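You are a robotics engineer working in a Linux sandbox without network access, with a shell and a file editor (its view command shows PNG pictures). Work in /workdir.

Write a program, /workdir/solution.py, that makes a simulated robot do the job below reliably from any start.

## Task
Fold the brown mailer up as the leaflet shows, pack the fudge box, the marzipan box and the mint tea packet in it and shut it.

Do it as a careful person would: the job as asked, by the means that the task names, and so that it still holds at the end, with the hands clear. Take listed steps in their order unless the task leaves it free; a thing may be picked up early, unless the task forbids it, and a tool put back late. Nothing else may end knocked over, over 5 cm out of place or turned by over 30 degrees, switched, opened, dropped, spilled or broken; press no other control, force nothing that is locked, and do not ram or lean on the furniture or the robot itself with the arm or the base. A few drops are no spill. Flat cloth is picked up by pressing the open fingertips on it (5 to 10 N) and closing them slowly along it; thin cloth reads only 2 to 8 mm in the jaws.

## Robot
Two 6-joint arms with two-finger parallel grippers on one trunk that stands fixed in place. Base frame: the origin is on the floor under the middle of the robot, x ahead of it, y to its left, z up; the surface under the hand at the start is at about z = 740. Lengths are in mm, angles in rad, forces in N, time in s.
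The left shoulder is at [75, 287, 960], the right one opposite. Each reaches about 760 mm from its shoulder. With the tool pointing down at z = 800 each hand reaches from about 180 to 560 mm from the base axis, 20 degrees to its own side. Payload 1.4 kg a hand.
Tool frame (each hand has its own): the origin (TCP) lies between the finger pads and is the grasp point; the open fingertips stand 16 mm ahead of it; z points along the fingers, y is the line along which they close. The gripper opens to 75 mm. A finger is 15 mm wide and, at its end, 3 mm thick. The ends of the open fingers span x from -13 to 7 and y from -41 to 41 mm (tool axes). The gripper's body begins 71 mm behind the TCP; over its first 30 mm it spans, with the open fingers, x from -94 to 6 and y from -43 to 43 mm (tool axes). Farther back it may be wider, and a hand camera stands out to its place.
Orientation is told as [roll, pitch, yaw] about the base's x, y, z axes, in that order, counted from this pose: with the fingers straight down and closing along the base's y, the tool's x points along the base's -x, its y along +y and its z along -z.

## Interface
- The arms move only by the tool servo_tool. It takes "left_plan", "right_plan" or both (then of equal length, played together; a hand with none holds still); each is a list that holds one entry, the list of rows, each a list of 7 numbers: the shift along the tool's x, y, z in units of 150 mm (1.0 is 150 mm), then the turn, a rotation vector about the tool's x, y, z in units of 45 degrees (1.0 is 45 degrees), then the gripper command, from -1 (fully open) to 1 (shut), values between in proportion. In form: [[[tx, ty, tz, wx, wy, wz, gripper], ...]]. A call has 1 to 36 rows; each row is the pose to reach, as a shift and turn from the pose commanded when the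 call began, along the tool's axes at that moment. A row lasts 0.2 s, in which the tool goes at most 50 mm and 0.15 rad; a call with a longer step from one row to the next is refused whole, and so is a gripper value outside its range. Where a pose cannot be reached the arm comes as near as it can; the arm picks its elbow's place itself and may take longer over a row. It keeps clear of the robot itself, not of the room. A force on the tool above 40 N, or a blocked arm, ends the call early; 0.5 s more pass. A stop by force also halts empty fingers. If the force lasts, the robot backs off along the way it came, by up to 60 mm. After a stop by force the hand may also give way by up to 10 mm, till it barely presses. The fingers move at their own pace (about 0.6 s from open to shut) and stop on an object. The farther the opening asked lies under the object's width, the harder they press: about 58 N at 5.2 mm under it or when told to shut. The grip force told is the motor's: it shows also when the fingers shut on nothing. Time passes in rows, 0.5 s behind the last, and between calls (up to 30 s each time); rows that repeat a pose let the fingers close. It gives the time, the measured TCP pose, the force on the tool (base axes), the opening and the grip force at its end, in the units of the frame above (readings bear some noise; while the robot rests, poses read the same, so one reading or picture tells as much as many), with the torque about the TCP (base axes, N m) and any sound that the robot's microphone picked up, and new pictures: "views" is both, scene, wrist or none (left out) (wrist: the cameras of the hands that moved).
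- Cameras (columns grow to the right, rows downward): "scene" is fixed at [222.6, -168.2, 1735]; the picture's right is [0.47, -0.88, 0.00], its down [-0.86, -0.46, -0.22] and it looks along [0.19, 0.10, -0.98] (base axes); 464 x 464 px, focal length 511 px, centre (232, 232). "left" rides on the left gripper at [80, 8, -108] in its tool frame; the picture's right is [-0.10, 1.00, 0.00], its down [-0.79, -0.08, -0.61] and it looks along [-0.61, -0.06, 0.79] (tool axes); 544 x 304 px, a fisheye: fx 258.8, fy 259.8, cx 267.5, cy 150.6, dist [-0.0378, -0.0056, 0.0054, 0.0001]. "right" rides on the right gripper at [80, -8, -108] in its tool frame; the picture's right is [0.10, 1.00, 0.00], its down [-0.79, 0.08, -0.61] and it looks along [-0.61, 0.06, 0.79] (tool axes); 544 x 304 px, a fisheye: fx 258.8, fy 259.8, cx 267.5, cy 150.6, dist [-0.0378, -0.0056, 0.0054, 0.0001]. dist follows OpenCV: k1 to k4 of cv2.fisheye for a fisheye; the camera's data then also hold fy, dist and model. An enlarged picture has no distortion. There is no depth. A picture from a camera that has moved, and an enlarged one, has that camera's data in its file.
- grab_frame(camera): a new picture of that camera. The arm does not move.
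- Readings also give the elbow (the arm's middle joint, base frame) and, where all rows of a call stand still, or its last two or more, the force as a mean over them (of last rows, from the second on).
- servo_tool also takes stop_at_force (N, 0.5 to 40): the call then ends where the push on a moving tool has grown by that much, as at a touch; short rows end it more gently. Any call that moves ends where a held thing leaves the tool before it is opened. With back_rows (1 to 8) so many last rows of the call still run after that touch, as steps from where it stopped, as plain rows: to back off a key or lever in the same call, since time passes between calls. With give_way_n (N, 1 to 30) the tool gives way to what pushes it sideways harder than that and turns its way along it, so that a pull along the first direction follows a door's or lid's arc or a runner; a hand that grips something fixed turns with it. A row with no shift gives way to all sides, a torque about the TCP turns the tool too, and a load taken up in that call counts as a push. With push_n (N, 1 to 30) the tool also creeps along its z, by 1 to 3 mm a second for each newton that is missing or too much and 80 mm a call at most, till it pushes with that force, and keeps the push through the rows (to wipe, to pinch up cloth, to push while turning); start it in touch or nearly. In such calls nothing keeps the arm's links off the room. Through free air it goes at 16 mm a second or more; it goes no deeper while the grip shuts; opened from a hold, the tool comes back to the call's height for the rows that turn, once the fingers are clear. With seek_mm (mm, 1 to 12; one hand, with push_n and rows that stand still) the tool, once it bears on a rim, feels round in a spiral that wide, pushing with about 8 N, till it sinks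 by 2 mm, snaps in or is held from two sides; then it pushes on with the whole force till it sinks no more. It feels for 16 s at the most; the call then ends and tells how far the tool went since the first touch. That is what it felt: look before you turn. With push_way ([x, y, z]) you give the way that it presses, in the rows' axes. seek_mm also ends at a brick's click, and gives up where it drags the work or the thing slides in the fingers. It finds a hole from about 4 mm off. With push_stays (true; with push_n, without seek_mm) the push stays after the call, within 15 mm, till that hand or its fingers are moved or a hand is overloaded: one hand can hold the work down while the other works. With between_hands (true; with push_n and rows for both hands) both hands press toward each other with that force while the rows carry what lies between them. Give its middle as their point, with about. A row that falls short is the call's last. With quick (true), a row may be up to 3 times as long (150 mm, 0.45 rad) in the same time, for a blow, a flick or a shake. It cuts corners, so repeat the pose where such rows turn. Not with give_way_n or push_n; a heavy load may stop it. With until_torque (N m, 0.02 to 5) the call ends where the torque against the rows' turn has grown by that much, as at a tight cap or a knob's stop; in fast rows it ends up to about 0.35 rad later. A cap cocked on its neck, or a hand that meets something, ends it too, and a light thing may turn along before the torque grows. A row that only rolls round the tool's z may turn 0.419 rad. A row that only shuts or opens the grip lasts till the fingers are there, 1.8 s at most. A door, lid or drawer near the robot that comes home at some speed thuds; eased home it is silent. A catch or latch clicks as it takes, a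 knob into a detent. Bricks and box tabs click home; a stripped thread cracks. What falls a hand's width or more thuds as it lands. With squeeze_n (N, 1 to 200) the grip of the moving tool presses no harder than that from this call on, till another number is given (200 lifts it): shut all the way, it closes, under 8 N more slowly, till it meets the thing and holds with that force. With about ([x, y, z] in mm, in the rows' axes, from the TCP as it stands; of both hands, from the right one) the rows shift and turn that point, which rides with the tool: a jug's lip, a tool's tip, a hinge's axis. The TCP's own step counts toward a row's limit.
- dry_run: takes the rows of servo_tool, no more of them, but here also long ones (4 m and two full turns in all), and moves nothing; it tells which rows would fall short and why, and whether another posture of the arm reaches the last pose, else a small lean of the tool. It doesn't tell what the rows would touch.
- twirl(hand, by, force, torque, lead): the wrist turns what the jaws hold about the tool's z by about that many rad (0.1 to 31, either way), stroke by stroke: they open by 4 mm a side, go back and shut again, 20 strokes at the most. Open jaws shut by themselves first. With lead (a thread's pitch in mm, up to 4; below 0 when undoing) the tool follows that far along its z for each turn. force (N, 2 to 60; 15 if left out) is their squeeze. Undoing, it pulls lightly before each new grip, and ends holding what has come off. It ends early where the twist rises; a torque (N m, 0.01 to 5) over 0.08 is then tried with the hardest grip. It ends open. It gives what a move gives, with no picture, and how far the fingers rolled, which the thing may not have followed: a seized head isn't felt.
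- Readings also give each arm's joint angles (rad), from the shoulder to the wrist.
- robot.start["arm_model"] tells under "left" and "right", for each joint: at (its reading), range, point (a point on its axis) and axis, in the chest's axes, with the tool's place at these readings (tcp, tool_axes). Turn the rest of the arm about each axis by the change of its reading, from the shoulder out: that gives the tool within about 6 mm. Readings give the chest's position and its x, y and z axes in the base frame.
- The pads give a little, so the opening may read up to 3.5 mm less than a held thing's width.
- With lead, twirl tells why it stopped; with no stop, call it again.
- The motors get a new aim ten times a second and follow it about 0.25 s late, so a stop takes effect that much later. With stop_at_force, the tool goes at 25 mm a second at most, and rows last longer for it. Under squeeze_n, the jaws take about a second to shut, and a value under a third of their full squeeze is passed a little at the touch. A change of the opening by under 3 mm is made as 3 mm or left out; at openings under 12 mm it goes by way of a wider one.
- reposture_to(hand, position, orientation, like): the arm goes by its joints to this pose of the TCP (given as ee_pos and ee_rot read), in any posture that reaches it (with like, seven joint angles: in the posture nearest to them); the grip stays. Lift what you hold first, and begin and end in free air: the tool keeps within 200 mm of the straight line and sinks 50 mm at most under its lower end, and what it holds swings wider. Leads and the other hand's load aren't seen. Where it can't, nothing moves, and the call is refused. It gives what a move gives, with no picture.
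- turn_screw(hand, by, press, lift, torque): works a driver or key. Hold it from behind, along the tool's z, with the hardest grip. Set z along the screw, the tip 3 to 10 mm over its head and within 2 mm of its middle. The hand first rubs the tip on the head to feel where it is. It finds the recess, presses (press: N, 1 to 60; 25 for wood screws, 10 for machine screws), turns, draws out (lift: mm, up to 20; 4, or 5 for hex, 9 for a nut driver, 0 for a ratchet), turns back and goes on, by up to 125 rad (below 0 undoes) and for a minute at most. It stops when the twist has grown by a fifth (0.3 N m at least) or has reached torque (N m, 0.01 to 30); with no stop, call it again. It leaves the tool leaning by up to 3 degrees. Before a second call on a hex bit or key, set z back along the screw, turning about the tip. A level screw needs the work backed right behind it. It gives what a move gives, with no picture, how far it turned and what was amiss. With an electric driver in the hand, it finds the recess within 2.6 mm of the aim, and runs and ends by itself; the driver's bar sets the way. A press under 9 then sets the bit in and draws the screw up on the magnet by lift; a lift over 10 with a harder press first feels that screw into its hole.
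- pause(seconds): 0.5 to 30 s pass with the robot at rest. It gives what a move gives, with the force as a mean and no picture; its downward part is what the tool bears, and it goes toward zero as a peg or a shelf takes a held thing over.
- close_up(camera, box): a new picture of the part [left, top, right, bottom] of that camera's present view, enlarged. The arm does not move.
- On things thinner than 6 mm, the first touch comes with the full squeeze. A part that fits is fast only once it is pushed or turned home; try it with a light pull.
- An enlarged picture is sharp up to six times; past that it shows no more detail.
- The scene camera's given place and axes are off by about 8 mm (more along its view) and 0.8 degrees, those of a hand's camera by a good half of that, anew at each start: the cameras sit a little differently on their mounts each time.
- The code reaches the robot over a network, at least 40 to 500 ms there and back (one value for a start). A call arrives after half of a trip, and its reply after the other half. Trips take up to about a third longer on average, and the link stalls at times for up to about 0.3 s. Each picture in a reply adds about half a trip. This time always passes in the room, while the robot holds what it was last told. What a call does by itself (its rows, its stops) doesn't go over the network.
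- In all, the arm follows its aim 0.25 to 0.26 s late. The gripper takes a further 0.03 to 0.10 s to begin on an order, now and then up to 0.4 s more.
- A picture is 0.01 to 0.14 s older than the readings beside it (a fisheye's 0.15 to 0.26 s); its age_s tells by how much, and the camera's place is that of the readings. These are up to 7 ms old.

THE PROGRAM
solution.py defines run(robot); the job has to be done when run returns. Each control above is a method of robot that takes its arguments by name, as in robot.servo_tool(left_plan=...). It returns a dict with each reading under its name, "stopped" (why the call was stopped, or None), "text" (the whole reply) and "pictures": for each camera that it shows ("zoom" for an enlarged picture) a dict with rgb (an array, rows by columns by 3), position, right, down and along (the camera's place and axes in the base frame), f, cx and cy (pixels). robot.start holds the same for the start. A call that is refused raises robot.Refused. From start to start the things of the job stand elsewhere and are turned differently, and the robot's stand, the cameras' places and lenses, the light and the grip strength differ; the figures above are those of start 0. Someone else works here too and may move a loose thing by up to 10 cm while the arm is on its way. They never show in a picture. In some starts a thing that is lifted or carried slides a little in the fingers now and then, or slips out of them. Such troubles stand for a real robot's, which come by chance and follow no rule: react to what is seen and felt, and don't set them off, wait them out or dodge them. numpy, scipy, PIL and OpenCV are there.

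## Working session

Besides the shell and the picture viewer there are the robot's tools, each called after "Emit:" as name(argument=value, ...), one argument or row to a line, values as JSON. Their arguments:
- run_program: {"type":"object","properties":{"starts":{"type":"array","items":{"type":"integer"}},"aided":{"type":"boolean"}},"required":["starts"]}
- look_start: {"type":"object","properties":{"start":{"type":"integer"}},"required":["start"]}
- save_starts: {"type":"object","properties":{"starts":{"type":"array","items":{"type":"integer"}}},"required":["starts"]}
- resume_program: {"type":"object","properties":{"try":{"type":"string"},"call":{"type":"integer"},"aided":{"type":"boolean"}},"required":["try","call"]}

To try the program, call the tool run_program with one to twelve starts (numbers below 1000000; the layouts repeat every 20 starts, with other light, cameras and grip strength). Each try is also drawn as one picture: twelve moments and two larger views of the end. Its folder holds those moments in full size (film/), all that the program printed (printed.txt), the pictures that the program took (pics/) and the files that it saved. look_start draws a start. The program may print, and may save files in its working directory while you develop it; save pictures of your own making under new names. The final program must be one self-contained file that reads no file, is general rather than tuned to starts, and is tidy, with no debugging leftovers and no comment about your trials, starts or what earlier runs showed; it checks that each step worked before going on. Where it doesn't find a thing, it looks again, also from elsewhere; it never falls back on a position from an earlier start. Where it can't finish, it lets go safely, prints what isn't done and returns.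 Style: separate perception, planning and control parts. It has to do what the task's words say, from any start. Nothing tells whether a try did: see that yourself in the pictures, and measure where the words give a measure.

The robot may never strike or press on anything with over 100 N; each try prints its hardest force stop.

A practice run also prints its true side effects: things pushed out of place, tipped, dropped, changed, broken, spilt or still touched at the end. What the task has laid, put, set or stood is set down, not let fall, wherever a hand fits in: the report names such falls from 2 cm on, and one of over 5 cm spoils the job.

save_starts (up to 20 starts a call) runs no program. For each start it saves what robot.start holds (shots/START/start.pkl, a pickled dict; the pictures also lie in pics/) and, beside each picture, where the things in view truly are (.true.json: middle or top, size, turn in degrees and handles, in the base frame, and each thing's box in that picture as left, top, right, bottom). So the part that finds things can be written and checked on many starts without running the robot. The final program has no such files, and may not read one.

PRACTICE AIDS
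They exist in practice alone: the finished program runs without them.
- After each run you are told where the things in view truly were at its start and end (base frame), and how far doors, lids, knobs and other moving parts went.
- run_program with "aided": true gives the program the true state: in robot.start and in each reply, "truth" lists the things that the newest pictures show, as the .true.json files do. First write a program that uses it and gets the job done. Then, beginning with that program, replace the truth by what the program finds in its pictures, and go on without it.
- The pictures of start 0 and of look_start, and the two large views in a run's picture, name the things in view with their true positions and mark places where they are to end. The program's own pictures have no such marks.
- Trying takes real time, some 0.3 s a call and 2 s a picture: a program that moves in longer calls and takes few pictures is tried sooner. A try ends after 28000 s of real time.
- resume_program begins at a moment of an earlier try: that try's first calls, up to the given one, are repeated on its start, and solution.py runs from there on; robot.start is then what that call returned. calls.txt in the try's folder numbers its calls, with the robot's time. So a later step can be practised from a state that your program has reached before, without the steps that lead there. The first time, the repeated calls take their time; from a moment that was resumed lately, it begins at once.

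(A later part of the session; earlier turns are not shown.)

```bash
cd /workdir; sed -n 308,352p src/i_steps.py; cat src/g_control.py src/h_job.py
```

```text
        self.go(hand, clamp_key(), hold=3, squeeze_n=200)
        self.let_go(hand, 30, 90)

    def roll(self, hand):
        holder, sweep, clicks = OTHER[hand], roll_sweep(), self.control.clicks
        by_ear, ear = not self.is_rolled(holder), f"{hand} front ear"
        if self.angles[f"{hand} outer"] < 20:
            self.survey(each(ear, self.angles[ear], 68, 50), [ear])
            self.fold_front_ear(hand)
        self.fold_back_wall(29)
        holding = self.hold_back_wall(holder) if by_ear else self.hold_rolled_wall(holder)
        try:
            self.go(hand, sweep[0].off(v=45, z=100), sweep[0].off(v=33), step=40, free=True)
            self.go(holder, holding.key(tilt=9))
            self.go(hand, sweep[0], step=12)
            self.go(holder, holding.key(push=4, prop=0.9))
            self.check_hold(holder)
            self.go(hand, *sweep[1:], step=12)
            self.check_hold(holder)
            self.go(hand, *roll_over(), step=10)
            self.squeeze_wall(hand)
            self.press_home(hand)
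        except Hindered as trouble:
            print(f"rolling the {hand} wall: {trouble}")
            self.get_clear(hand)
        if not by_ear:
            return self.let_go(holder, 30, 90)
        if self.control.clicks == clicks:
            self.go(holder, Key(leant_back(holding.t, 25), 0, -3 * UP), step=8)
        self.release_back_ear(holder)

    # -- the items

    def find_items(self, names):
        """Looks about for items that have not been seen."""
        for lookout in ITEM_LOOKOUTS:
            missing = [name for name in names if name not in self.sight.items]
            if missing:
                self.sight.spot_items(self.shots_from(lookout), missing)
        if not self.resting:
            self.rest(*SIDE)
        for name in set(names) - set(self.sight.items):
            raise Unfinished(f"the {name} was not found")

    def place_of(self, name):


# ---------------------------------------------------------------- control: the arms

SAG = vec(0, 0, 2)


class Control:
    """Turns key poses into rows for the servo tool and keeps the latest readings."""

    def __init__(self, robot):
        self.robot, self.reading, self.clicks = robot, robot.start, 0
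        self.arms = {hand: Arm(robot.start, hand) for hand in SIDE}
        self.errors = {hand: ArmError(arm, hand) for hand, arm in self.arms.items()}
        self.aim = {hand: self.measured(hand) for hand in SIDE}
        self.opening = {hand: self.width(hand) for hand in SIDE}

    def measured(self, hand):
        matrix = Rotation.from_euler("xyz", self.reading[hand + "_ee_rot"]).as_matrix() @ FINGERS_DOWN
        return pose(matrix, self.reading[hand + "_ee_pos"])

    def tool(self, hand):
        """Where the tool truly is."""
        return self.errors[hand].true_pose(self.measured(hand))

    def width(self, hand):
        return self.reading[hand + "_width"]

    def grip(self, hand):
        return self.reading[hand + "_finger_force"]

    def force(self, hand):
        return vec(*self.reading[hand + "_wrist_force"])

    def resync(self, hand):
        """In free air the hand rests near its command: what lies beyond the joints' friction is a lost count."""
        here, aim = self.measured(hand), self.aim[hand]
        off = here[:3, 3] + SAG - aim[:3, 3]
        twist = rotvec_of(here @ inverse(aim))
        self.aim[hand] = pose(rotation(twist - np.clip(twist, -0.012, 0.012)) @ aim[:3, :3],
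                              aim[:3, 3] + off - np.clip(off, -1.5, 1.5))

    def between(self, stations, step):
        """Rows that lead from the present aim through the stations, none longer than a step."""
        rows = {hand: [(self.aim[hand], self.opening[hand])] for hand in stations}
        for index in range(max(len(way) for way in stations.values())):
            goals = {hand: way[min(index, len(way) - 1)] for hand, way in stations.items()}
            ways = [inverse(rows[hand][-1][0]) @ goal for hand, (goal, _) in goals.items()]
            count = int(np.ceil(max(max(np.linalg.norm(way[:3, 3]) / step, np.linalg.norm(rotvec_of(way)) / 0.13, 1)
                                    for way in ways) - 1e-6))
            for hand, (goal, width) in goals.items():
                origin = rows[hand][-1][0]
                rows[hand] += [(blend(origin, goal, (k + 1) / count), width) for k in range(count)]
        return {hand: way[1:] for hand, way in rows.items()}

    def command(self, hand, key):
        arm, error = self.arms[hand], self.errors[hand]
        return arm.eased(key.t, lambda t: arm.loaded(error.read_pose(t), key.force, key.at, key.moment))

    def rows(self, plans, step, hold):
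        """The poses and openings, row by row and all within reach, that lead each hand through its keys."""
        rows = self.between({hand: [(self.command(hand, key), key.width) for key in keys] for hand, keys in plans.items()}, step)
        rows = self.between({hand: [(self.arms[hand].eased(t, margin=REACH_MARGIN / 3), width) for t, width in way]
                             for hand, way in rows.items()}, step)
        return {hand: way + way[-1:] * hold for hand, way in rows.items()}

    def call(self, rows, **options):
        for hand, way in rows.items():
            ways = [(inverse(self.aim[hand]) @ t, width) for t, width in way]
            options[hand + "_plan"] = [[[*(t[:3, 3] / 150), *(rotvec_of(t) / (np.pi / 4)), 1 - 2 * width / OPEN]
                                        for t, width in ways]]
            if "push_n" in options:
                options["push_way"] = list(self.aim[hand][:3, :3].T @ -UP)
        self.reading = self.robot.servo_tool(**options)
        self.clicks += str(self.reading.get("heard")).count("click")
        for hand, way in rows.items():
            self.aim[hand], self.opening[hand] = way[-1]
        short = [hand for hand in rows if any(name.startswith(hand + " hand out of") for name in self.reading)]
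        for hand in SIDE if self.reading["stopped"] else short:
            self.aim[hand] = self.measured(hand)
        return not (self.reading["stopped"] or short)

    def move(self, plans, step=30.0, hold=1, views="none", free=False, through_slips=True, **options):
        """Leads the hands through their keys; tells whether they got to the end."""
        rows = self.rows(plans, step, hold)
        standing = {hand: [(self.aim[hand], self.opening[hand])] for hand in SIDE if hand not in plans}
        while any(rows.values()):
            last = all(len(way) <= 36 for way in rows.values())
            if self.call({hand: way[:36] for hand, way in rows.items()}, views=views if last else "none", **options):
                rows = {hand: way[36:] for hand, way in rows.items()}
                continue
            slip = re.search(r"row (\d+).*left the tool", self.reading["stopped"] or "")
            if not (slip and through_slips):
                return False
            rows = self.between({**standing, **{hand: way[int(slip[1]) - 1:] for hand, way in rows.items()}}, step)
        for hand in plans if free else ():
            self.resync(hand)
        return True

    def pause(self, seconds):
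        self.reading = self.robot.pause(seconds=seconds)

    def picture(self, hand):
        """The picture that came with the latest readings, or else a new one."""
        pictures = self.reading.get("pictures", {})
        return (pictures if hand in pictures else self.robot.grab_frame(camera=hand)["pictures"])[hand]


# ---------------------------------------------------------------- control: hands and eyes at the mailer

HOLDS_CARD, ROLLED_WIDTH = 1.0, 11.5


class Hindered(Exception):
    """An attempt has to be broken off; it may be made again."""


class Unfinished(Exception):
    """A step cannot be done."""


def named(side, angles):
    """Crease angles planned for the left side under their names for a side, and the other way round."""
    if side == "left":
        return dict(angles)
    return {re.sub("left|right", lambda word: OTHER[word[0]], name): angle for name, angle in angles.items()}


class Bench:
    """Moves the hands in the mailer's axes and looks at the mailer."""

    def __init__(self, robot):
        self.control = Control(robot)
        self.sight = Sight(self.control.errors)
        self.frame, self.home = on_table(WORK_X, 0, 0), None
        self.resting, self.locked = set(), set()

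    @property
    def angles(self):
        return self.sight.belief.angles

    def near_hand(self):
        return "left" if self.frame[1, 3] > 0 else "right"

    def tool(self, hand):
        """The tool's pose in the mailer's axes, as the left hand would have it."""
        t = inverse(self.frame) @ self.control.tool(hand)
        return t if hand == "left" else MIRROR @ t @ MIRROR

    def move(self, plans, **options):
        """Leads the hands through keys in the base's axes."""
        self.resting -= set(plans)
        if not self.control.move(plans, **options):
            raise Hindered(self.control.reading["stopped"] or "a pose is out of reach")

    def go_both(self, plans, **options):
        self.move({hand: [key.on_side(hand).moved(self.frame) for key in keys] for hand, keys in plans.items()}, **options)

    def go(self, hand, *keys, **options):
        self.go_both({hand: keys}, **options)

    def approach(self, hand, *keys):
        """Goes through free air to the last key and checks from there that the mailer lies as expected."""
        self.go(hand, *keys, step=40, hold=2, free=True, views="wrist")
        self.glance(hand)

    def grasp(self, hand, key, back=55):
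        """Takes the card that a key's open jaws surround, coming along the fingers."""
        self.approach(hand, key.off(back=back, z=65), key.off(back=back))
        self.go(hand, key, step=15)
        self.go(hand, key.off(width=0), hold=4, squeeze_n=200)
        self.check_hold(hand)

    def bear_down(self, hand, key):
        """Nears a pressing key from just above it and then feels for its force."""
        eased = key.moved(shift(3 * UP))
        self.go(hand, eased, step=5)
        self.go(hand, eased, hold=4, push_n=-key.force[2])

    def check_hold(self, hand):
        if self.control.width(hand) < HOLDS_CARD:
            raise Hindered(f"the {hand} hand holds no card")

    def let_go(self, hand, width=34, back=70):
        key = Key(self.tool(hand), self.control.opening[hand])
        self.go(hand, key, key.off(width=width), key.off(width=width), key.off(back=back, width=width), free=True, squeeze_n=200)

    def in_reach(self, hand, lookout):
        """A lookout in the base's axes: square to the robot and not too far out, however the mailer lies."""
        return lookout.on_side(hand).moved(on_table(*np.clip(self.frame[:2, 3], (330, -90), (370, 130)), 0))

    def rest(self, *hands, views="none"):
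        """Takes the hands up and out to where they overlook the mailer; one after the other if need be."""
        def go_out(movers):
            plans = {}
            for hand in movers:
                here = Key(self.tool(hand), self.control.opening[hand])
                lifted = here.off(v=25, z=np.clip(150 - here.t[2, 3], 0, None)).on_side(hand).moved(self.frame)
                plans[hand] = [lifted, self.in_reach(hand, REST)][hand in self.resting:]
            self.move(plans, step=45, hold=2, free=True, views=views, squeeze_n=200)
            self.resting |= set(movers)

        try:
            go_out(hands)
        except Hindered:
            for hand in sorted(hands, key=lambda hand: -self.tool(hand)[2, 3]):
                self.disentangle(hand)
                go_out([hand])

    def disentangle(self, hand):
        """Brings a hand that is stuck at the trunk or at the other arm up and upright, by whichever way is open."""
        for way in ((30, 0), (0, 40), (60, 40), (-40, 40), (0, 0)):
            here = self.control.tool(hand)
            upright = blend(here, pose(self.in_reach(hand, REST).t[:3, :3], here[:3, 3]), 0.4)
            rise = np.clip(TABLE_Z + 200 - here[2, 3], 0, 60)
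            if self.control.move({hand: [Key(shift(way[0], way[1] * SIDE[hand], rise) @ upright, self.control.opening[hand])]}):
                return

    def get_clear(self, *hands):
        """Lets go of whatever the hands touch and draws them back."""
        for hand in sorted(set(hands) - self.resting):
            self.control.resync(hand)
            try:
                self.let_go(hand, min(OPEN, self.control.width(hand) + 24))
            except Hindered:
                pass

    def shots(self, hands):
        return [self.sight.shot(hand, self.control.picture(hand), self.control.measured(hand)) for hand in hands]

    def shots_from(self, lookout):
        """Pictures of both hands from a lookout, or from as near to it as they get."""
        self.resting = set()
        self.control.move({hand: [self.in_reach(hand, lookout)] for hand in SIDE}, step=45, hold=2, free=True, views="wrist")
        return self.shots(SIDE)

    def follow_belief(self):
        box = self.sight.belief.box
        self.frame = shift(box[:3, 3]) @ turn(UP, yaw_of(box))

    def glance(self, hand):
        """Corrects the belief by a hand's picture; one that does not fit is taken again once the arm has settled."""
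        prior = self.sight.belief.assuming(self.folded_creases(), 2, slide=3)
        fit = self.sight.refine(self.shots([hand]), prior)
        if fit.share <= GOOD_SHARE:
            self.control.pause(1.0)
            self.control.resync(hand)
            fit = self.sight.refine(self.shots([hand]), prior)
        if fit.against > 12 and fit.share < 0.45:
            raise Hindered("the mailer is not where it was")
        self.follow_belief()

    def folded_creases(self):
        """The creases that may have moved by themselves; the lid's does once it stands on the back wall."""
        return {name: angle for name, angle in self.angles.items()
                if (abs(angle) > 5 or name == "lid" and self.locked) and name not in self.locked}

    def lock(self, angles):
        self.locked |= set(angles)
        self.sight.adopt(self.sight.belief.knowing(angles))

    def survey(self, outcomes=({},), measure=(), slide=8.0):
        """Finds out which outcome came about and where the mailer is; looks from elsewhere while that is unclear."""
        self.rest(*SIDE, views="wrist")
        shots = self.shots(SIDE)
        before = self.sight.belief.assuming(self.folded_creases(), 3, slide=slide)
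        priors = [before.assuming(outcome) for outcome in outcomes]
        for lookout in [None] + OTHER_LOOKOUTS:
            shots += self.shots_from(lookout) if lookout else []
            best, *rivals = self.sight.ranked(shots, priors)
            rivals = [rival for rival in rivals if any(abs(rival.angles[name] - best.angles[name]) > 8 for name in measure)]
            if (best.share > GOOD_SHARE and all(best.doubt(name) < 3.5 for name in measure)
                    and all(rival.score < best.score - 6 for rival in rivals)):
                break
        if not self.resting:
            self.rest(*SIDE)
        if best.share < 0.55:
            raise Unfinished("the mailer cannot be made out")
        self.sight.adopt(best)
        self.follow_belief()

    def calibrate(self):
        """Finds the blank, and learns from views of it how the hands and their cameras truly lie."""
        control, sight, seen = self.control, self.sight, []

        def note():
            for hand in SIDE:
                seen.append((hand, control.picture(hand), control.measured(hand)))
                sight.learn_camera(*seen[-1], control.width(hand))
            return [sight.shot(*view) for view in seen[-2:]]

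        for lookout in [None, REST] + OTHER_LOOKOUTS:
            if lookout:
                self.shots_from(lookout)
            if sight.find_blank(note()):
                break
        else:
            raise Unfinished("the blank was not found")
        self.follow_belief()
        for lookout in [REST] + CALIBRATION_LOOKOUTS:
            self.shots_from(lookout)
            note()
        self.resting = set(SIDE)
        shots = [sight.shot(*view) for view in seen]
        sight.adopt(Belief.at_start(sight.belief.box).assuming(slide=10))
        for pair in zip(shots[::2], shots[1::2]):
            if sight.refine(pair, sight.belief).share <= GOOD_SHARE:
                sight.refine(pair, sight.belief.searched(pair))
        self.follow_belief()
        sight.map_ground(shots)
        sight.spot_items(shots, ITEMS)
```

```bash
cd /workdir; cat src/f_plan.py
```

```text
# ---------------------------------------------------------------- planning: keys
# Keys are planned in the mailer's axes for the left hand and the left side. The right hand gets their mirror image.

OPEN = 75.0
WORK_X, FLAT_X, OVERFOLD_X, WORK_Y = 365.0, (325.0, 338.0), 300.0, (-60.0, 120.0)
MIRROR = np.diag([1.0, -1.0, 1.0, 1.0])
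BACK_EAR, FRONT_EAR = "left back ear", "left front ear"
TRAY = {"back": 90}


class Key:
    """A pose of the tool, its opening, and the force and moment (N m) that it is to exert there."""

    def __init__(self, t, width, force=(0, 0, 0), at=None, moment=(0, 0, 0)):
        self.t, self.width = t, width
        self.force, self.moment = vec(*force), vec(*moment)
        self.at = apply(t, TIP) if at is None else vec(*at)

    def moved(self, motion):
        matrix = motion[:3, :3]
        return Key(motion @ self.t, self.width, matrix @ self.force, apply(motion, self.at), matrix @ self.moment)

    def off(self, u=0, v=0, z=0, back=0, width=None):
        """The key without its load, shifted, drawn back along the fingers, or with another opening."""
        return Key(shift(u, v, z) @ self.t @ shift(0, 0, -back), self.width if width is None else width)

    def on_side(self, side):
        if side == "left":
            return self
        flip = vec(1, -1, 1)
        return Key(MIRROR @ self.t @ MIRROR, self.width, flip * self.force, flip * self.at, -flip * self.moment)


def attitude(yaw, near, out):
    """Fingers down and turned by yaw; then the hand leans towards the robot and to the left."""
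    up = unit(vec(-np.tan(np.radians(near)), np.tan(np.radians(out)), 1))
    axis = np.cross(UP, up)
    return rotation(axis / np.sinc(np.arccos(up[2]) / np.pi)) @ rotation(UP * np.radians(yaw)) @ FINGERS_DOWN


def leaning(near, out):
    """Fingers that close along v, leaning towards the robot and then rolled to the left."""
    return rotation(-X * np.radians(out)) @ rotation(-Y * np.radians(near)) @ FINGERS_DOWN


def key_at(point, matrix, width, tool_point=TIP, force=(0, 0, 0)):
    """The key that puts a point of the tool at a point and exerts a force there."""
    return Key(pose(matrix, vec(*point) - matrix @ tool_point), width, force, point)


def low_corner(matrix, y):
    """The lower corner of a fingertip."""
    return vec(6 if matrix[2, 0] < 0 else -7, y, 16)


def spot(name, angles, u, v, z=0):
    return apply(folded(name, angles), (u, v, z))


def carried(grip, name, angles):
    """For a tool pose that grips a panel at some angles: the tool's pose as a function of the angles."""
    relative = inverse(folded(name, angles)) @ grip
    return lambda new_angles: folded(name, new_angles) @ relative


# ---------------------------------------------------------------- planning: looking

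def lookout(yaw, near, out, place):
    return Key(pose(attitude(yaw, near, out), place), OPEN)


REST = lookout(-10, 0, 15, (-40, 215, 190))
OTHER_LOOKOUTS = [lookout(-90, 0, 24, (0, 185, 230)), lookout(-20, 15, 15, (10, 215, 260))]
CALIBRATION_LOOKOUTS = [lookout(10, 32, 10, (80, 130, 130)), lookout(-60, 20, 40, (30, 130, 110)),
                        lookout(-90, 0, 12, (10, 130, 150)), lookout(25, 5, 35, (-30, 170, 110)), REST]
LID_LOOKOUT = lookout(-90, 0, 42, (-30, 145, 95))
TRAY_LOOKOUT = lookout(0, 12, 0, (-35, 8, 140))
ITEM_LOOKOUTS = [lookout(0, 12, 0, (60, 260, 190)), lookout(0, 30, 0, (140, 190, 170)),
                 lookout(0, -14, 0, (-90, 290, 170)), lookout(30, 15, 0, (60, 330, 190))]


# ---------------------------------------------------------------- planning: the flat blank

def slide_key(z, press=0):
    """Shut fingertips over the flat side wall."""
    return key_at((40, 118, CARD + z), FINGERS_DOWN, 0, force=-press * UP)


def drag_keys(start, end, press):
    """A fingertip that presses on the blank drags it from one pose to another; it overshoots, as friction holds it back."""
    way = (end[:3, 3] - start[:3, 3]) / max(distance(start, end), 10)
    return [Key(t, 0, press * (way / 2 - UP)) for t in (start, shift(9 * way) @ end)]


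def press_key(place, z, press=0):
    """Both open fingertips on the blank, to pin it."""
    return key_at((*place, CARD + z), attitude(-90, 0, 28), 60, (6, 0, 16), -press * UP)


def ear_key(angle, yaw, lean, depth, push, lift):
    """The outer finger's pad against the edge or the underside of the back ear."""
    frame, matrix = folded(BACK_EAR, {BACK_EAR: angle}), attitude(yaw, 10, lean)
    along, normal = frame[:3, 1], frame[:3, 2]
    tip = apply(frame, (86, 144, 0)) + depth * (matrix[:, 2] if matrix[:, 2] @ normal < 0 else -along)
    return key_at(tip, matrix, 40, low_corner(matrix, 20), lift * normal - push * along)


def ear_lift():
    """The pad rubs the flat ear's edge up off the table."""
    return [ear_key(*row) for row in ((0, 12, 9, 0, 11, 0), (4, 12, 9, 0, 11, 0.5), (8, 12, 9, 0, 11, 1),
                                      (12, 11, 10, 0, 11, 1), (16, 10, 12, 0, 11, 1), (20, 9, 15, 0, 11, 1.5),
                                      (25, 7, 20, 0, 10, 1.5), (30, 5, 25, 0, 9, 2), (37, 3, 30, 0, 8, 2.5),
                                      (45, 0, 33, 0, 7, 3), (52, 0, 33, 0, 6, 3))]


def ear_sweep(angle, top):
    """The finger gets under the raised ear and sweeps it far over, since it springs back."""
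    depth = min((54 * sin(angle) - 3) / cos(30), 20)
    rows = [(37, 32, depth, 4, 1.5), (50, 33, depth, 3, 2), (62, 30, 14, 1, 2), (75, 26, 15, 0, 2), (90, 22, 16, 0, 2.5),
            (110, 18, 16, 0, 3), (130, 15, 16, 0, 3), (top, 15, 16, 0, 3.5)]
    rows = [(angle, 30, depth, 0, 0), (angle + 5, 30, depth, 3, 0.5)] + [row for row in rows if row[0] > angle + 10]
    return [ear_key(a, 0, *rest) for a, *rest in rows]


# ---------------------------------------------------------------- planning: front and back walls

EAR_PAD = vec(-4, 0, 5)


def ear_grip(angles, u, spin):
    """The jaws round the raised back ear, the handle for the back wall; the hand is upright at a wall angle of spin."""
    t = tool_pose(vec(u, EAR_V + 42, CARD / 2), vec(-sin(spin), -cos(spin), 0), -UP, EAR_PAD)
    return Key(folded(BACK_EAR, angles) @ t, 30)


def sprung_back(angle):
    """Where a crease comes to rest after it has been held at an angle."""
    return 0.63 * (angle - 12)


def back_wall_key(grip, wall, press, pull, limit=90):
    """The hand that holds the ear at an angle of the back wall; past a limit the ear turns in the pads."""
    place = apply(grip({"back": wall, BACK_EAR: 89}), EAR_PAD)
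    matrix = grip({"back": min(wall, limit), BACK_EAR: 89})[:3, :3]
    return Key(pose(matrix, place - matrix @ EAR_PAD), 0, (-pull, 0, -press), place)


def raising_key(grip, wall):
    """The pads' torque alone is too weak for the crease: the hand helps by a pull at first and by a press later."""
    return back_wall_key(grip, wall, np.interp(wall, (15, 35, 50, 75), (0, 3, 7, 11)), np.interp(wall, (15, 30, 48, 75), (4, 7, 7, 2)))


def lid_down_key(wall, gap=0):
    """Shut fingertips on the lid's inside: they lay it on the table, which tips the base up."""
    return key_at(spot("back", {"back": wall}, 160, 40, CARD + gap), attitude(0, 22, 0), 0)


def front_grip(tilt, wall, width, v=35, depth=32, spin=20):
    """The jaws round the front wall."""
    t = tool_pose(vec(-BASE_U - depth, v, CARD / 2), vec(cos(spin), -sin(spin), 0), UP)
    return Key(folded("front", {"base": tilt, "front": wall}) @ t, width)


def tipped_front_grip(tilt, wall):
    """The hand comes steeper than the front wall stands, so as to stay clear of the trunk."""
    key = front_grip(tilt, wall, 60)
    return key.moved(turn(Y, np.clip(max(100 - tilt, 56) - tilt - wall, 0, 32), key.at))


def front_wall_key(tilt, wall, moment, press=None):
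    """The hand folds the front wall, and bears down on the crease so that the base stays on its back edge."""
    press = moment * 1000 / (2 * BASE_U) if press is None else press
    return Key(front_grip(tilt, wall, 0).t, 0, -press * UP, spot("base", {"base": tilt}, -BASE_U, 35), moment * Y)


def front_ear_sweep(angle, top):
    """Shut fingertips push the front ear round, far past the right angle."""
    hinge, keys = vec(-61, EAR_V, 30), []
    for a in [angle - 24] + [a for a in (0, 25, 50, 75, 100, 115, 128) if angle - 5 < a < top - 8] + [top]:
        along, normal = vec(sin(a), cos(a), 0), vec(cos(a), -sin(a), 0)
        tip = hinge + along * 46 - normal * np.interp(a, (0, 25, 100, 146), (11, 16, 8, 6)) + UP * np.interp(a, (0, 90), (-3, 2))
        keys.append(key_at(tip, attitude(-90, 0, np.interp(a, (25, 120), (20, 42))), 0, force=normal * max(a, 0) / 38))
    return keys


# ---------------------------------------------------------------- planning: rolling a side wall

def roll_key(v, z, out, width, near, push, u):
    return key_at((u, v, z), leaning(near, out), width, (0, width / 2, 16), -push * Y)


def straddle_key(z, out, width, near, u):
    """The outer finger props the outer wall while the inner finger folds the inner wall down."""
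    matrix, outer = leaning(near, out), vec(u, 96, z)
    inner = outer - matrix[:, 1] * width
    lever = (inner - (0, 88, 66))[1:]
    fold = np.degrees(np.arctan2(-lever[0], lever[1])) % 360
    folding = (280 + 1.2 * fold) / max(np.hypot(*lever), 20) * vec(0, -cos(fold), -sin(fold))
    at = outer if out > 3 else vec(u, 96, 62)
    propping = max(0, (480 - np.cross(inner - (0, BASE_V, 0), folding)[0]) / at[2] + 1.5)
    return Key(key_at(outer, matrix, width, (0, width / 2, 16)).t, width, folding - propping * Y, at,
               np.cross(inner - at, folding) / 1000)


def roll_sweep():
    """From under the side's edge to the outer wall standing upright between the fingers."""
    return [roll_key(*row) for row in ((212, 22, 50, 0, 8, 0, 30), (196, 48, 48, 0, 12, 1, 30), (182, 62, 48, 15, 20, 2, 25),
                                       (160, 62, 48, 46, 28, 3, 15), (135, 56, 48, 60, 32, 4, 10),
                                       (114, 52, 48, 60, 34, 5, 8))]


def roll_over():
    return [straddle_key(*row) for row in ((48, 48, 58, 36, 8), (50, 35, 46, 38, 10), (52, 18, 35, 41, 12),
                                           (48, 6, 29, 44, 22), (38, 0, 25, 48, 32), (28, 0, 23, 49, 40))]


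def clamp_key(width=0, push=0, press=0):
    """The jaws round the rolled wall; the palm can press its top strip down."""
    return Key(roll_key(90, 28, 0, 0, 48, 0, 34).t, width, (0, -push, -press), (-35, 90, 67))


class Holder:
    """The hand that holds the mailer down with a force at a point, and with a moment that keeps the back wall up."""

    def __init__(self, t, at, press, moment):
        self.t, self.at, self.press, self.moment = t, at, press, moment

    def key(self, tilt=0, push=0, prop=0):
        """It can tilt the mailer about its own side, which lifts the other side, or brace it against the other hand."""
        return Key(turn(X, -tilt, (0, BASE_V, 0)) @ self.t, 0, (0, -push, -self.press), self.at, (prop, -self.moment, 0))


def leant_back(t, deg):
    """A tool pose that holds the back wall, with the wall let back by an angle."""
    return turn(Y, deg, (BASE_U, 0, 0)) @ t


# ---------------------------------------------------------------- planning: the items

CARRY_Z, GATE_U, GATE_V = 30.0, -25.0, 205.0
PACKING_PITCH, FETCHING_PITCHES = 18.0, (18.0, 6.0, -6.0, -18.0, 36.0)
PACKED_V, FINGER_ROOM = 64.5, 7.0
TRAY_RIM = Shape(np.eye(4), [0 if name in ("base", "lid", "flap") or "wing" in name else 90 for name in NAMES]).rim[::2]


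def hand_beside(box, place):
    return "left" if place[1, 3] > box[1, 3] else "right"


def item_grip(pitch):
    """The tool's pose on an item, whose origin is the middle of its underside."""
    return tool_pose(vec(-np.clip(pitch, -18, 18), 0, 7), vec(sin(pitch), 0, -cos(pitch)), Y, (0, 0, 12))


class Carriage:
    """A grip on an item and the item's poses on its way, judged by the arm's reach and the hand's clearance."""

    def __init__(self, arm, pitch, route, obstacles):
        self.grip, self.route = item_grip(pitch), route
        tools = [blend(a, b, part) @ self.grip for a, b in zip(route[1:], route[2:]) for part in np.linspace(0, 1, 6)]
        room = min(arm.room(t) for t in [route[0] @ self.grip] + tools[::2] + tools[-1:])
        gap = min(hand_gap(t, obstacles) for t in tools + [shift(z * UP) @ tools[0] for z in (-CARRY_Z, 50, 100)])
        self.feasible = room > -0.1 and gap > 10
        self.merit = (self.feasible + min(room, 0.05) + min(gap, 22) / 200 - abs(pitch - PACKING_PITCH) / 1000
                      - abs(yaw_of(inverse(route[0]) @ route[-1])) / 5000)


def best_carriage(arm, place, goal, obstacles, pitches=(PACKING_PITCH,)):
    """The best way to take an item by either end and bring it, low over the table, to above a goal."""
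    carriages = []
    for start in (place, place @ turn(UP, 180)):
        lifted, high = (shift(CARRY_Z * UP) @ t for t in (start, goal))
        (x, y, z), (goal_x, goal_y, _) = lifted[:3, 3], high[:3, 3]
        vias = [pose(t[:3, :3], position) for t, position in
                ((high, (x, y, z)), (lifted, (goal_x, goal_y, z)), (lifted, (x, goal_y, z)), (high, (x, goal_y, z)))]
        carriages += [Carriage(arm, pitch, [start, lifted, via, high], obstacles)
                      for via in [blend(lifted, high, 0.5)] + vias for pitch in pitches]
    return max(carriages, key=lambda carriage: carriage.merit)


def packing_carriage(arms, place, tray):
    """The hand on an item's side, and how it brings the item to the gate beside the tray."""
    hand = hand_beside(tray, place)
    return hand, best_carriage(arms[hand], place, tray @ shift(GATE_U, SIDE[hand] * GATE_V, 0), apply(tray, TRAY_RIM))


def handier_y(arms, place, tray):
    """The nearest place across the table for the tray at which an item can be packed; None if there is none."""
    ys = sorted(range(-90, 151, 30), key=lambda y: abs(y - tray[1, 3]))
    return next((y for y in ys if packing_carriage(arms, place, on_table(WORK_X, y, 0))[1].feasible), None)


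def free_slot(name, spans):
    """Where across the tray an item is let down, given the spans of those in it, and how high the floor is there."""
    _, width, height = ITEMS[name]

    def room(v):
        return min([max(low - v, v - high) - width / 2 for low, high in spans] + [FINGER_ROOM])

    places = np.arange(-75, 76 - width) + width / 2
    v = max(places, key=lambda v: room(v) - abs(v - clear_of_wings(name, v)) / 20 + v / 200)
    return (v, 0.0) if room(v) > 2 else (0.0, height)


def clear_of_wings(name, v):
    """The nearest place across the tray where the lid's wings come down beside an item and not on it."""
    return np.clip(v, ITEMS[name][1] / 2 - PACKED_V, PACKED_V - ITEMS[name][1] / 2)


def footprint(name, place, margin=0.0):
    half = ITEMS[name][:2] / 2 + np.asarray(margin)
    return apply(place, [(a * half[0], b * half[1], 0) for a, b in ((1, 1), (-1, 1), (-1, -1), (1, -1))])


def overlapping(a, b):
    return cv2.intersectConvexConvex(*(cv2.convexHull(np.float32(p)[:, :2].copy()) for p in (a, b)))[0] > 0


def work_areas(box, goal):
    """What the blank sweeps on its way to a goal and in its later shifts, and where the fingers work beside it."""
    flat = [np.c_[panel.outline, 0 * panel.outline[:, 0]] for panel in PANELS.values()]
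    areas = [np.vstack([apply(blend(box, goal, part), corners) for part in (0, 0.5, 1)]) for corners in flat]
    x, y, _ = goal[:3, 3]
    for x_range, v in (((x + 70, x + 120), 185), ((OVERFOLD_X - 55, WORK_X + 60), 226), ((WORK_X + 15, WORK_X + 45), 245)):
        areas.append(np.array([(along, y + s * v) for along in x_range for s in (1, -1)]))
    return areas


def in_the_way(name, place, areas):
    return any(overlapping(footprint(name, place, 8), area) for area in areas)


def free_spots(name, items, ground, box, areas):
    """Places on an item's side of the mailer with room for it and the fingers, outside some areas; the nearest first."""
    here = items[name]
    others = [footprint(other, place, 12) for other, place in items.items() if other != name]
    side = np.sign(apply(inverse(box), here[:3, 3])[1])
    spots = [box @ shift(u, side * v, 0) for u in range(10, 236, 25) for v in range(210, 290, 15)]
    spots = [spot for spot in spots if not in_the_way(name, spot, areas)
             and not any(overlapping(footprint(name, spot, 12), other) for other in others)
             and ground.share_free(footprint(name, spot, (4, 22))) > 0.97]
    return sorted(spots, key=lambda spot: distance(spot, here) + 2 * abs(apply(inverse(box), spot[:3, 3])[1]))


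def work_place(box, items, ground):
    """Where the flat blank is worked: near the middle of the free table, with few items to be moved out of the way."""
    def trouble(goal):
        areas = work_areas(box, goal)
        hindering = [name for name, place in items.items() if in_the_way(name, place, areas)]
        return abs(goal[1, 3] - middle) + sum(25 if free_spots(name, items, ground, goal, areas) else 200 for name in hindering)

    x, middle = np.clip(box[0, 3], *FLAT_X), ground.middle(box[1, 3])
    return min((on_table(x, np.clip(middle + aside, *WORK_Y), 0) for aside in range(-40, 41, 10)), key=trouble)


# ---------------------------------------------------------------- planning: flap, wings and lid

def flap_grip(lid, flap, width=0, moment=0, push=0):
    """The jaws round the tuck flap."""
    angles = {**TRAY, "lid": lid, "flap": flap}
    t = folded("flap", angles) @ tool_pose(vec(FLAP_U + 26, 45, CARD / 2), vec(-cos(45), -sin(45), 0), -UP)
    return Key(t, width, -folded("lid", angles)[:3, 2] * push, spot("lid", angles, FLAP_U, 45, CARD / 2), -moment * Y)


def wing_key(lid, wing, width, push=0, reach=40, gap=0):
    """The front finger's tip on the outside of the wing; the rear finger props the lid."""
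    frame, matrix = folded("left wing", {**TRAY, "lid": lid, "left wing": wing}), attitude(90, 0, 58)
    corner = low_corner(matrix, -np.sign(matrix[0, 1]) * width / 2)
    return key_at(apply(frame, (180, WING_V + reach, -gap)), matrix, width, corner, frame[:3, 2] * push)


def wing_sweep(lid, angle):
    rows = ((28, 52, 3, 41), (52, 54, 3, 40), (80, 54, 4, 36), (100, 52, 5, 37), (118, 46, 5), (135, 36, 4), (150, 26, 2),
            (160, 13))
    return [wing_key(lid, angle, 54, gap=gap) for gap in (25, 5)] + [wing_key(lid, *row) for row in rows if row[0] > angle + 5]


FLAP_REACH, LID_REACH, TUCKING_FLAP = 33.0, 73.0, 107.0


def corner_hand(near):
    return rotation(-Y * np.radians(near)) @ attitude(-90, 0, 35)


def leverage(rest):
    """A lid that rests far forward hardly resists, so the finger has to press farther out on the flap."""
    return np.interp(rest, (20, 35), (0, 13))


def tuck_key(lid, flap, farther, gap=0):
    """The front finger presses on the flap and so draws the lid down; the rear one is close behind the lid."""
    reach, near = np.interp(lid, (10, 46), (18, 28)) + farther, np.interp(lid, (10, 46), (-14, 0))
    front, width = spot("flap", {**TRAY, "lid": lid, "flap": flap}, FLAP_U + reach, 8, -gap), 54 + 1.5 * farther
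    return key_at(front, corner_hand(near), width, (6, -width / 2, 16), vec(-1, 0, -3) * (gap == 0))


def pinch_rows(rest, flap):
    """Lid angle, flap angle and push, step by step from a flap angle on, for a lid that rests at an angle."""
    return [(max(48, rest + np.interp(bend, (76, 97), (9, -3))), bend, np.interp(bend, (69, 90, 125), (2, 3.2, 9.2)))
            for bend in range(69, 126, 7) if bend > min(flap + 5, 89)]


def pinch_key(lid, flap, push, farther):
    """The fingertips pinch the corner of flap and lid: the opening sets the flap's bend, the height sets the lid's."""
    angles = {**TRAY, "lid": lid, "flap": flap}
    front, rear = spot("flap", angles, FLAP_U + FLAP_REACH + farther, 8), spot("lid", angles, LID_U + LID_REACH, 8)
    span = rear - front
    matrix = corner_hand(np.degrees(np.arctan2(span[2], span[0])))
    return key_at((front + rear) / 2, matrix, min(OPEN, np.linalg.norm(span)), (6, 0, 16), (push, 0, -1.8 - 0.4 * push))


def pinched_angles(t, width):
    """The angles of lid and flap at which they lie against the two fingertips."""
    def slant(tip, hinge):
        return np.degrees(np.arctan2(hinge[0] - tip[0], tip[2] - hinge[2])) % 360

    front, rear = sorted(apply(t, [(6, s * width / 2, 16) for s in (1, -1)]), key=lambda tip: tip[0])
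    lid = wrap(slant(rear, spot("back", TRAY, LID_U, 0))) + 1
    return lid, slant(front, spot("lid", {**TRAY, "lid": lid}, FLAP_U, 0)) - lid + 5


def backstop_key(gap, push=0):
    """Shut fingertips behind the back wall."""
    matrix = attitude(-32, -14, 55)
    return key_at((BASE_U + CARD / 2 + gap, -6, 48), matrix, 0, (6, 0, 16), -push * X)


def lid_key(lid, press, near=-4, width=OPEN, push=0):
    """The rear finger's tip on the lid."""
    point = spot("lid", {**TRAY, "lid": lid}, LID_U + LID_REACH, 8)
    return key_at(point, corner_hand(near), width, (6, width / 2, 16), (push, 0, -press))
```

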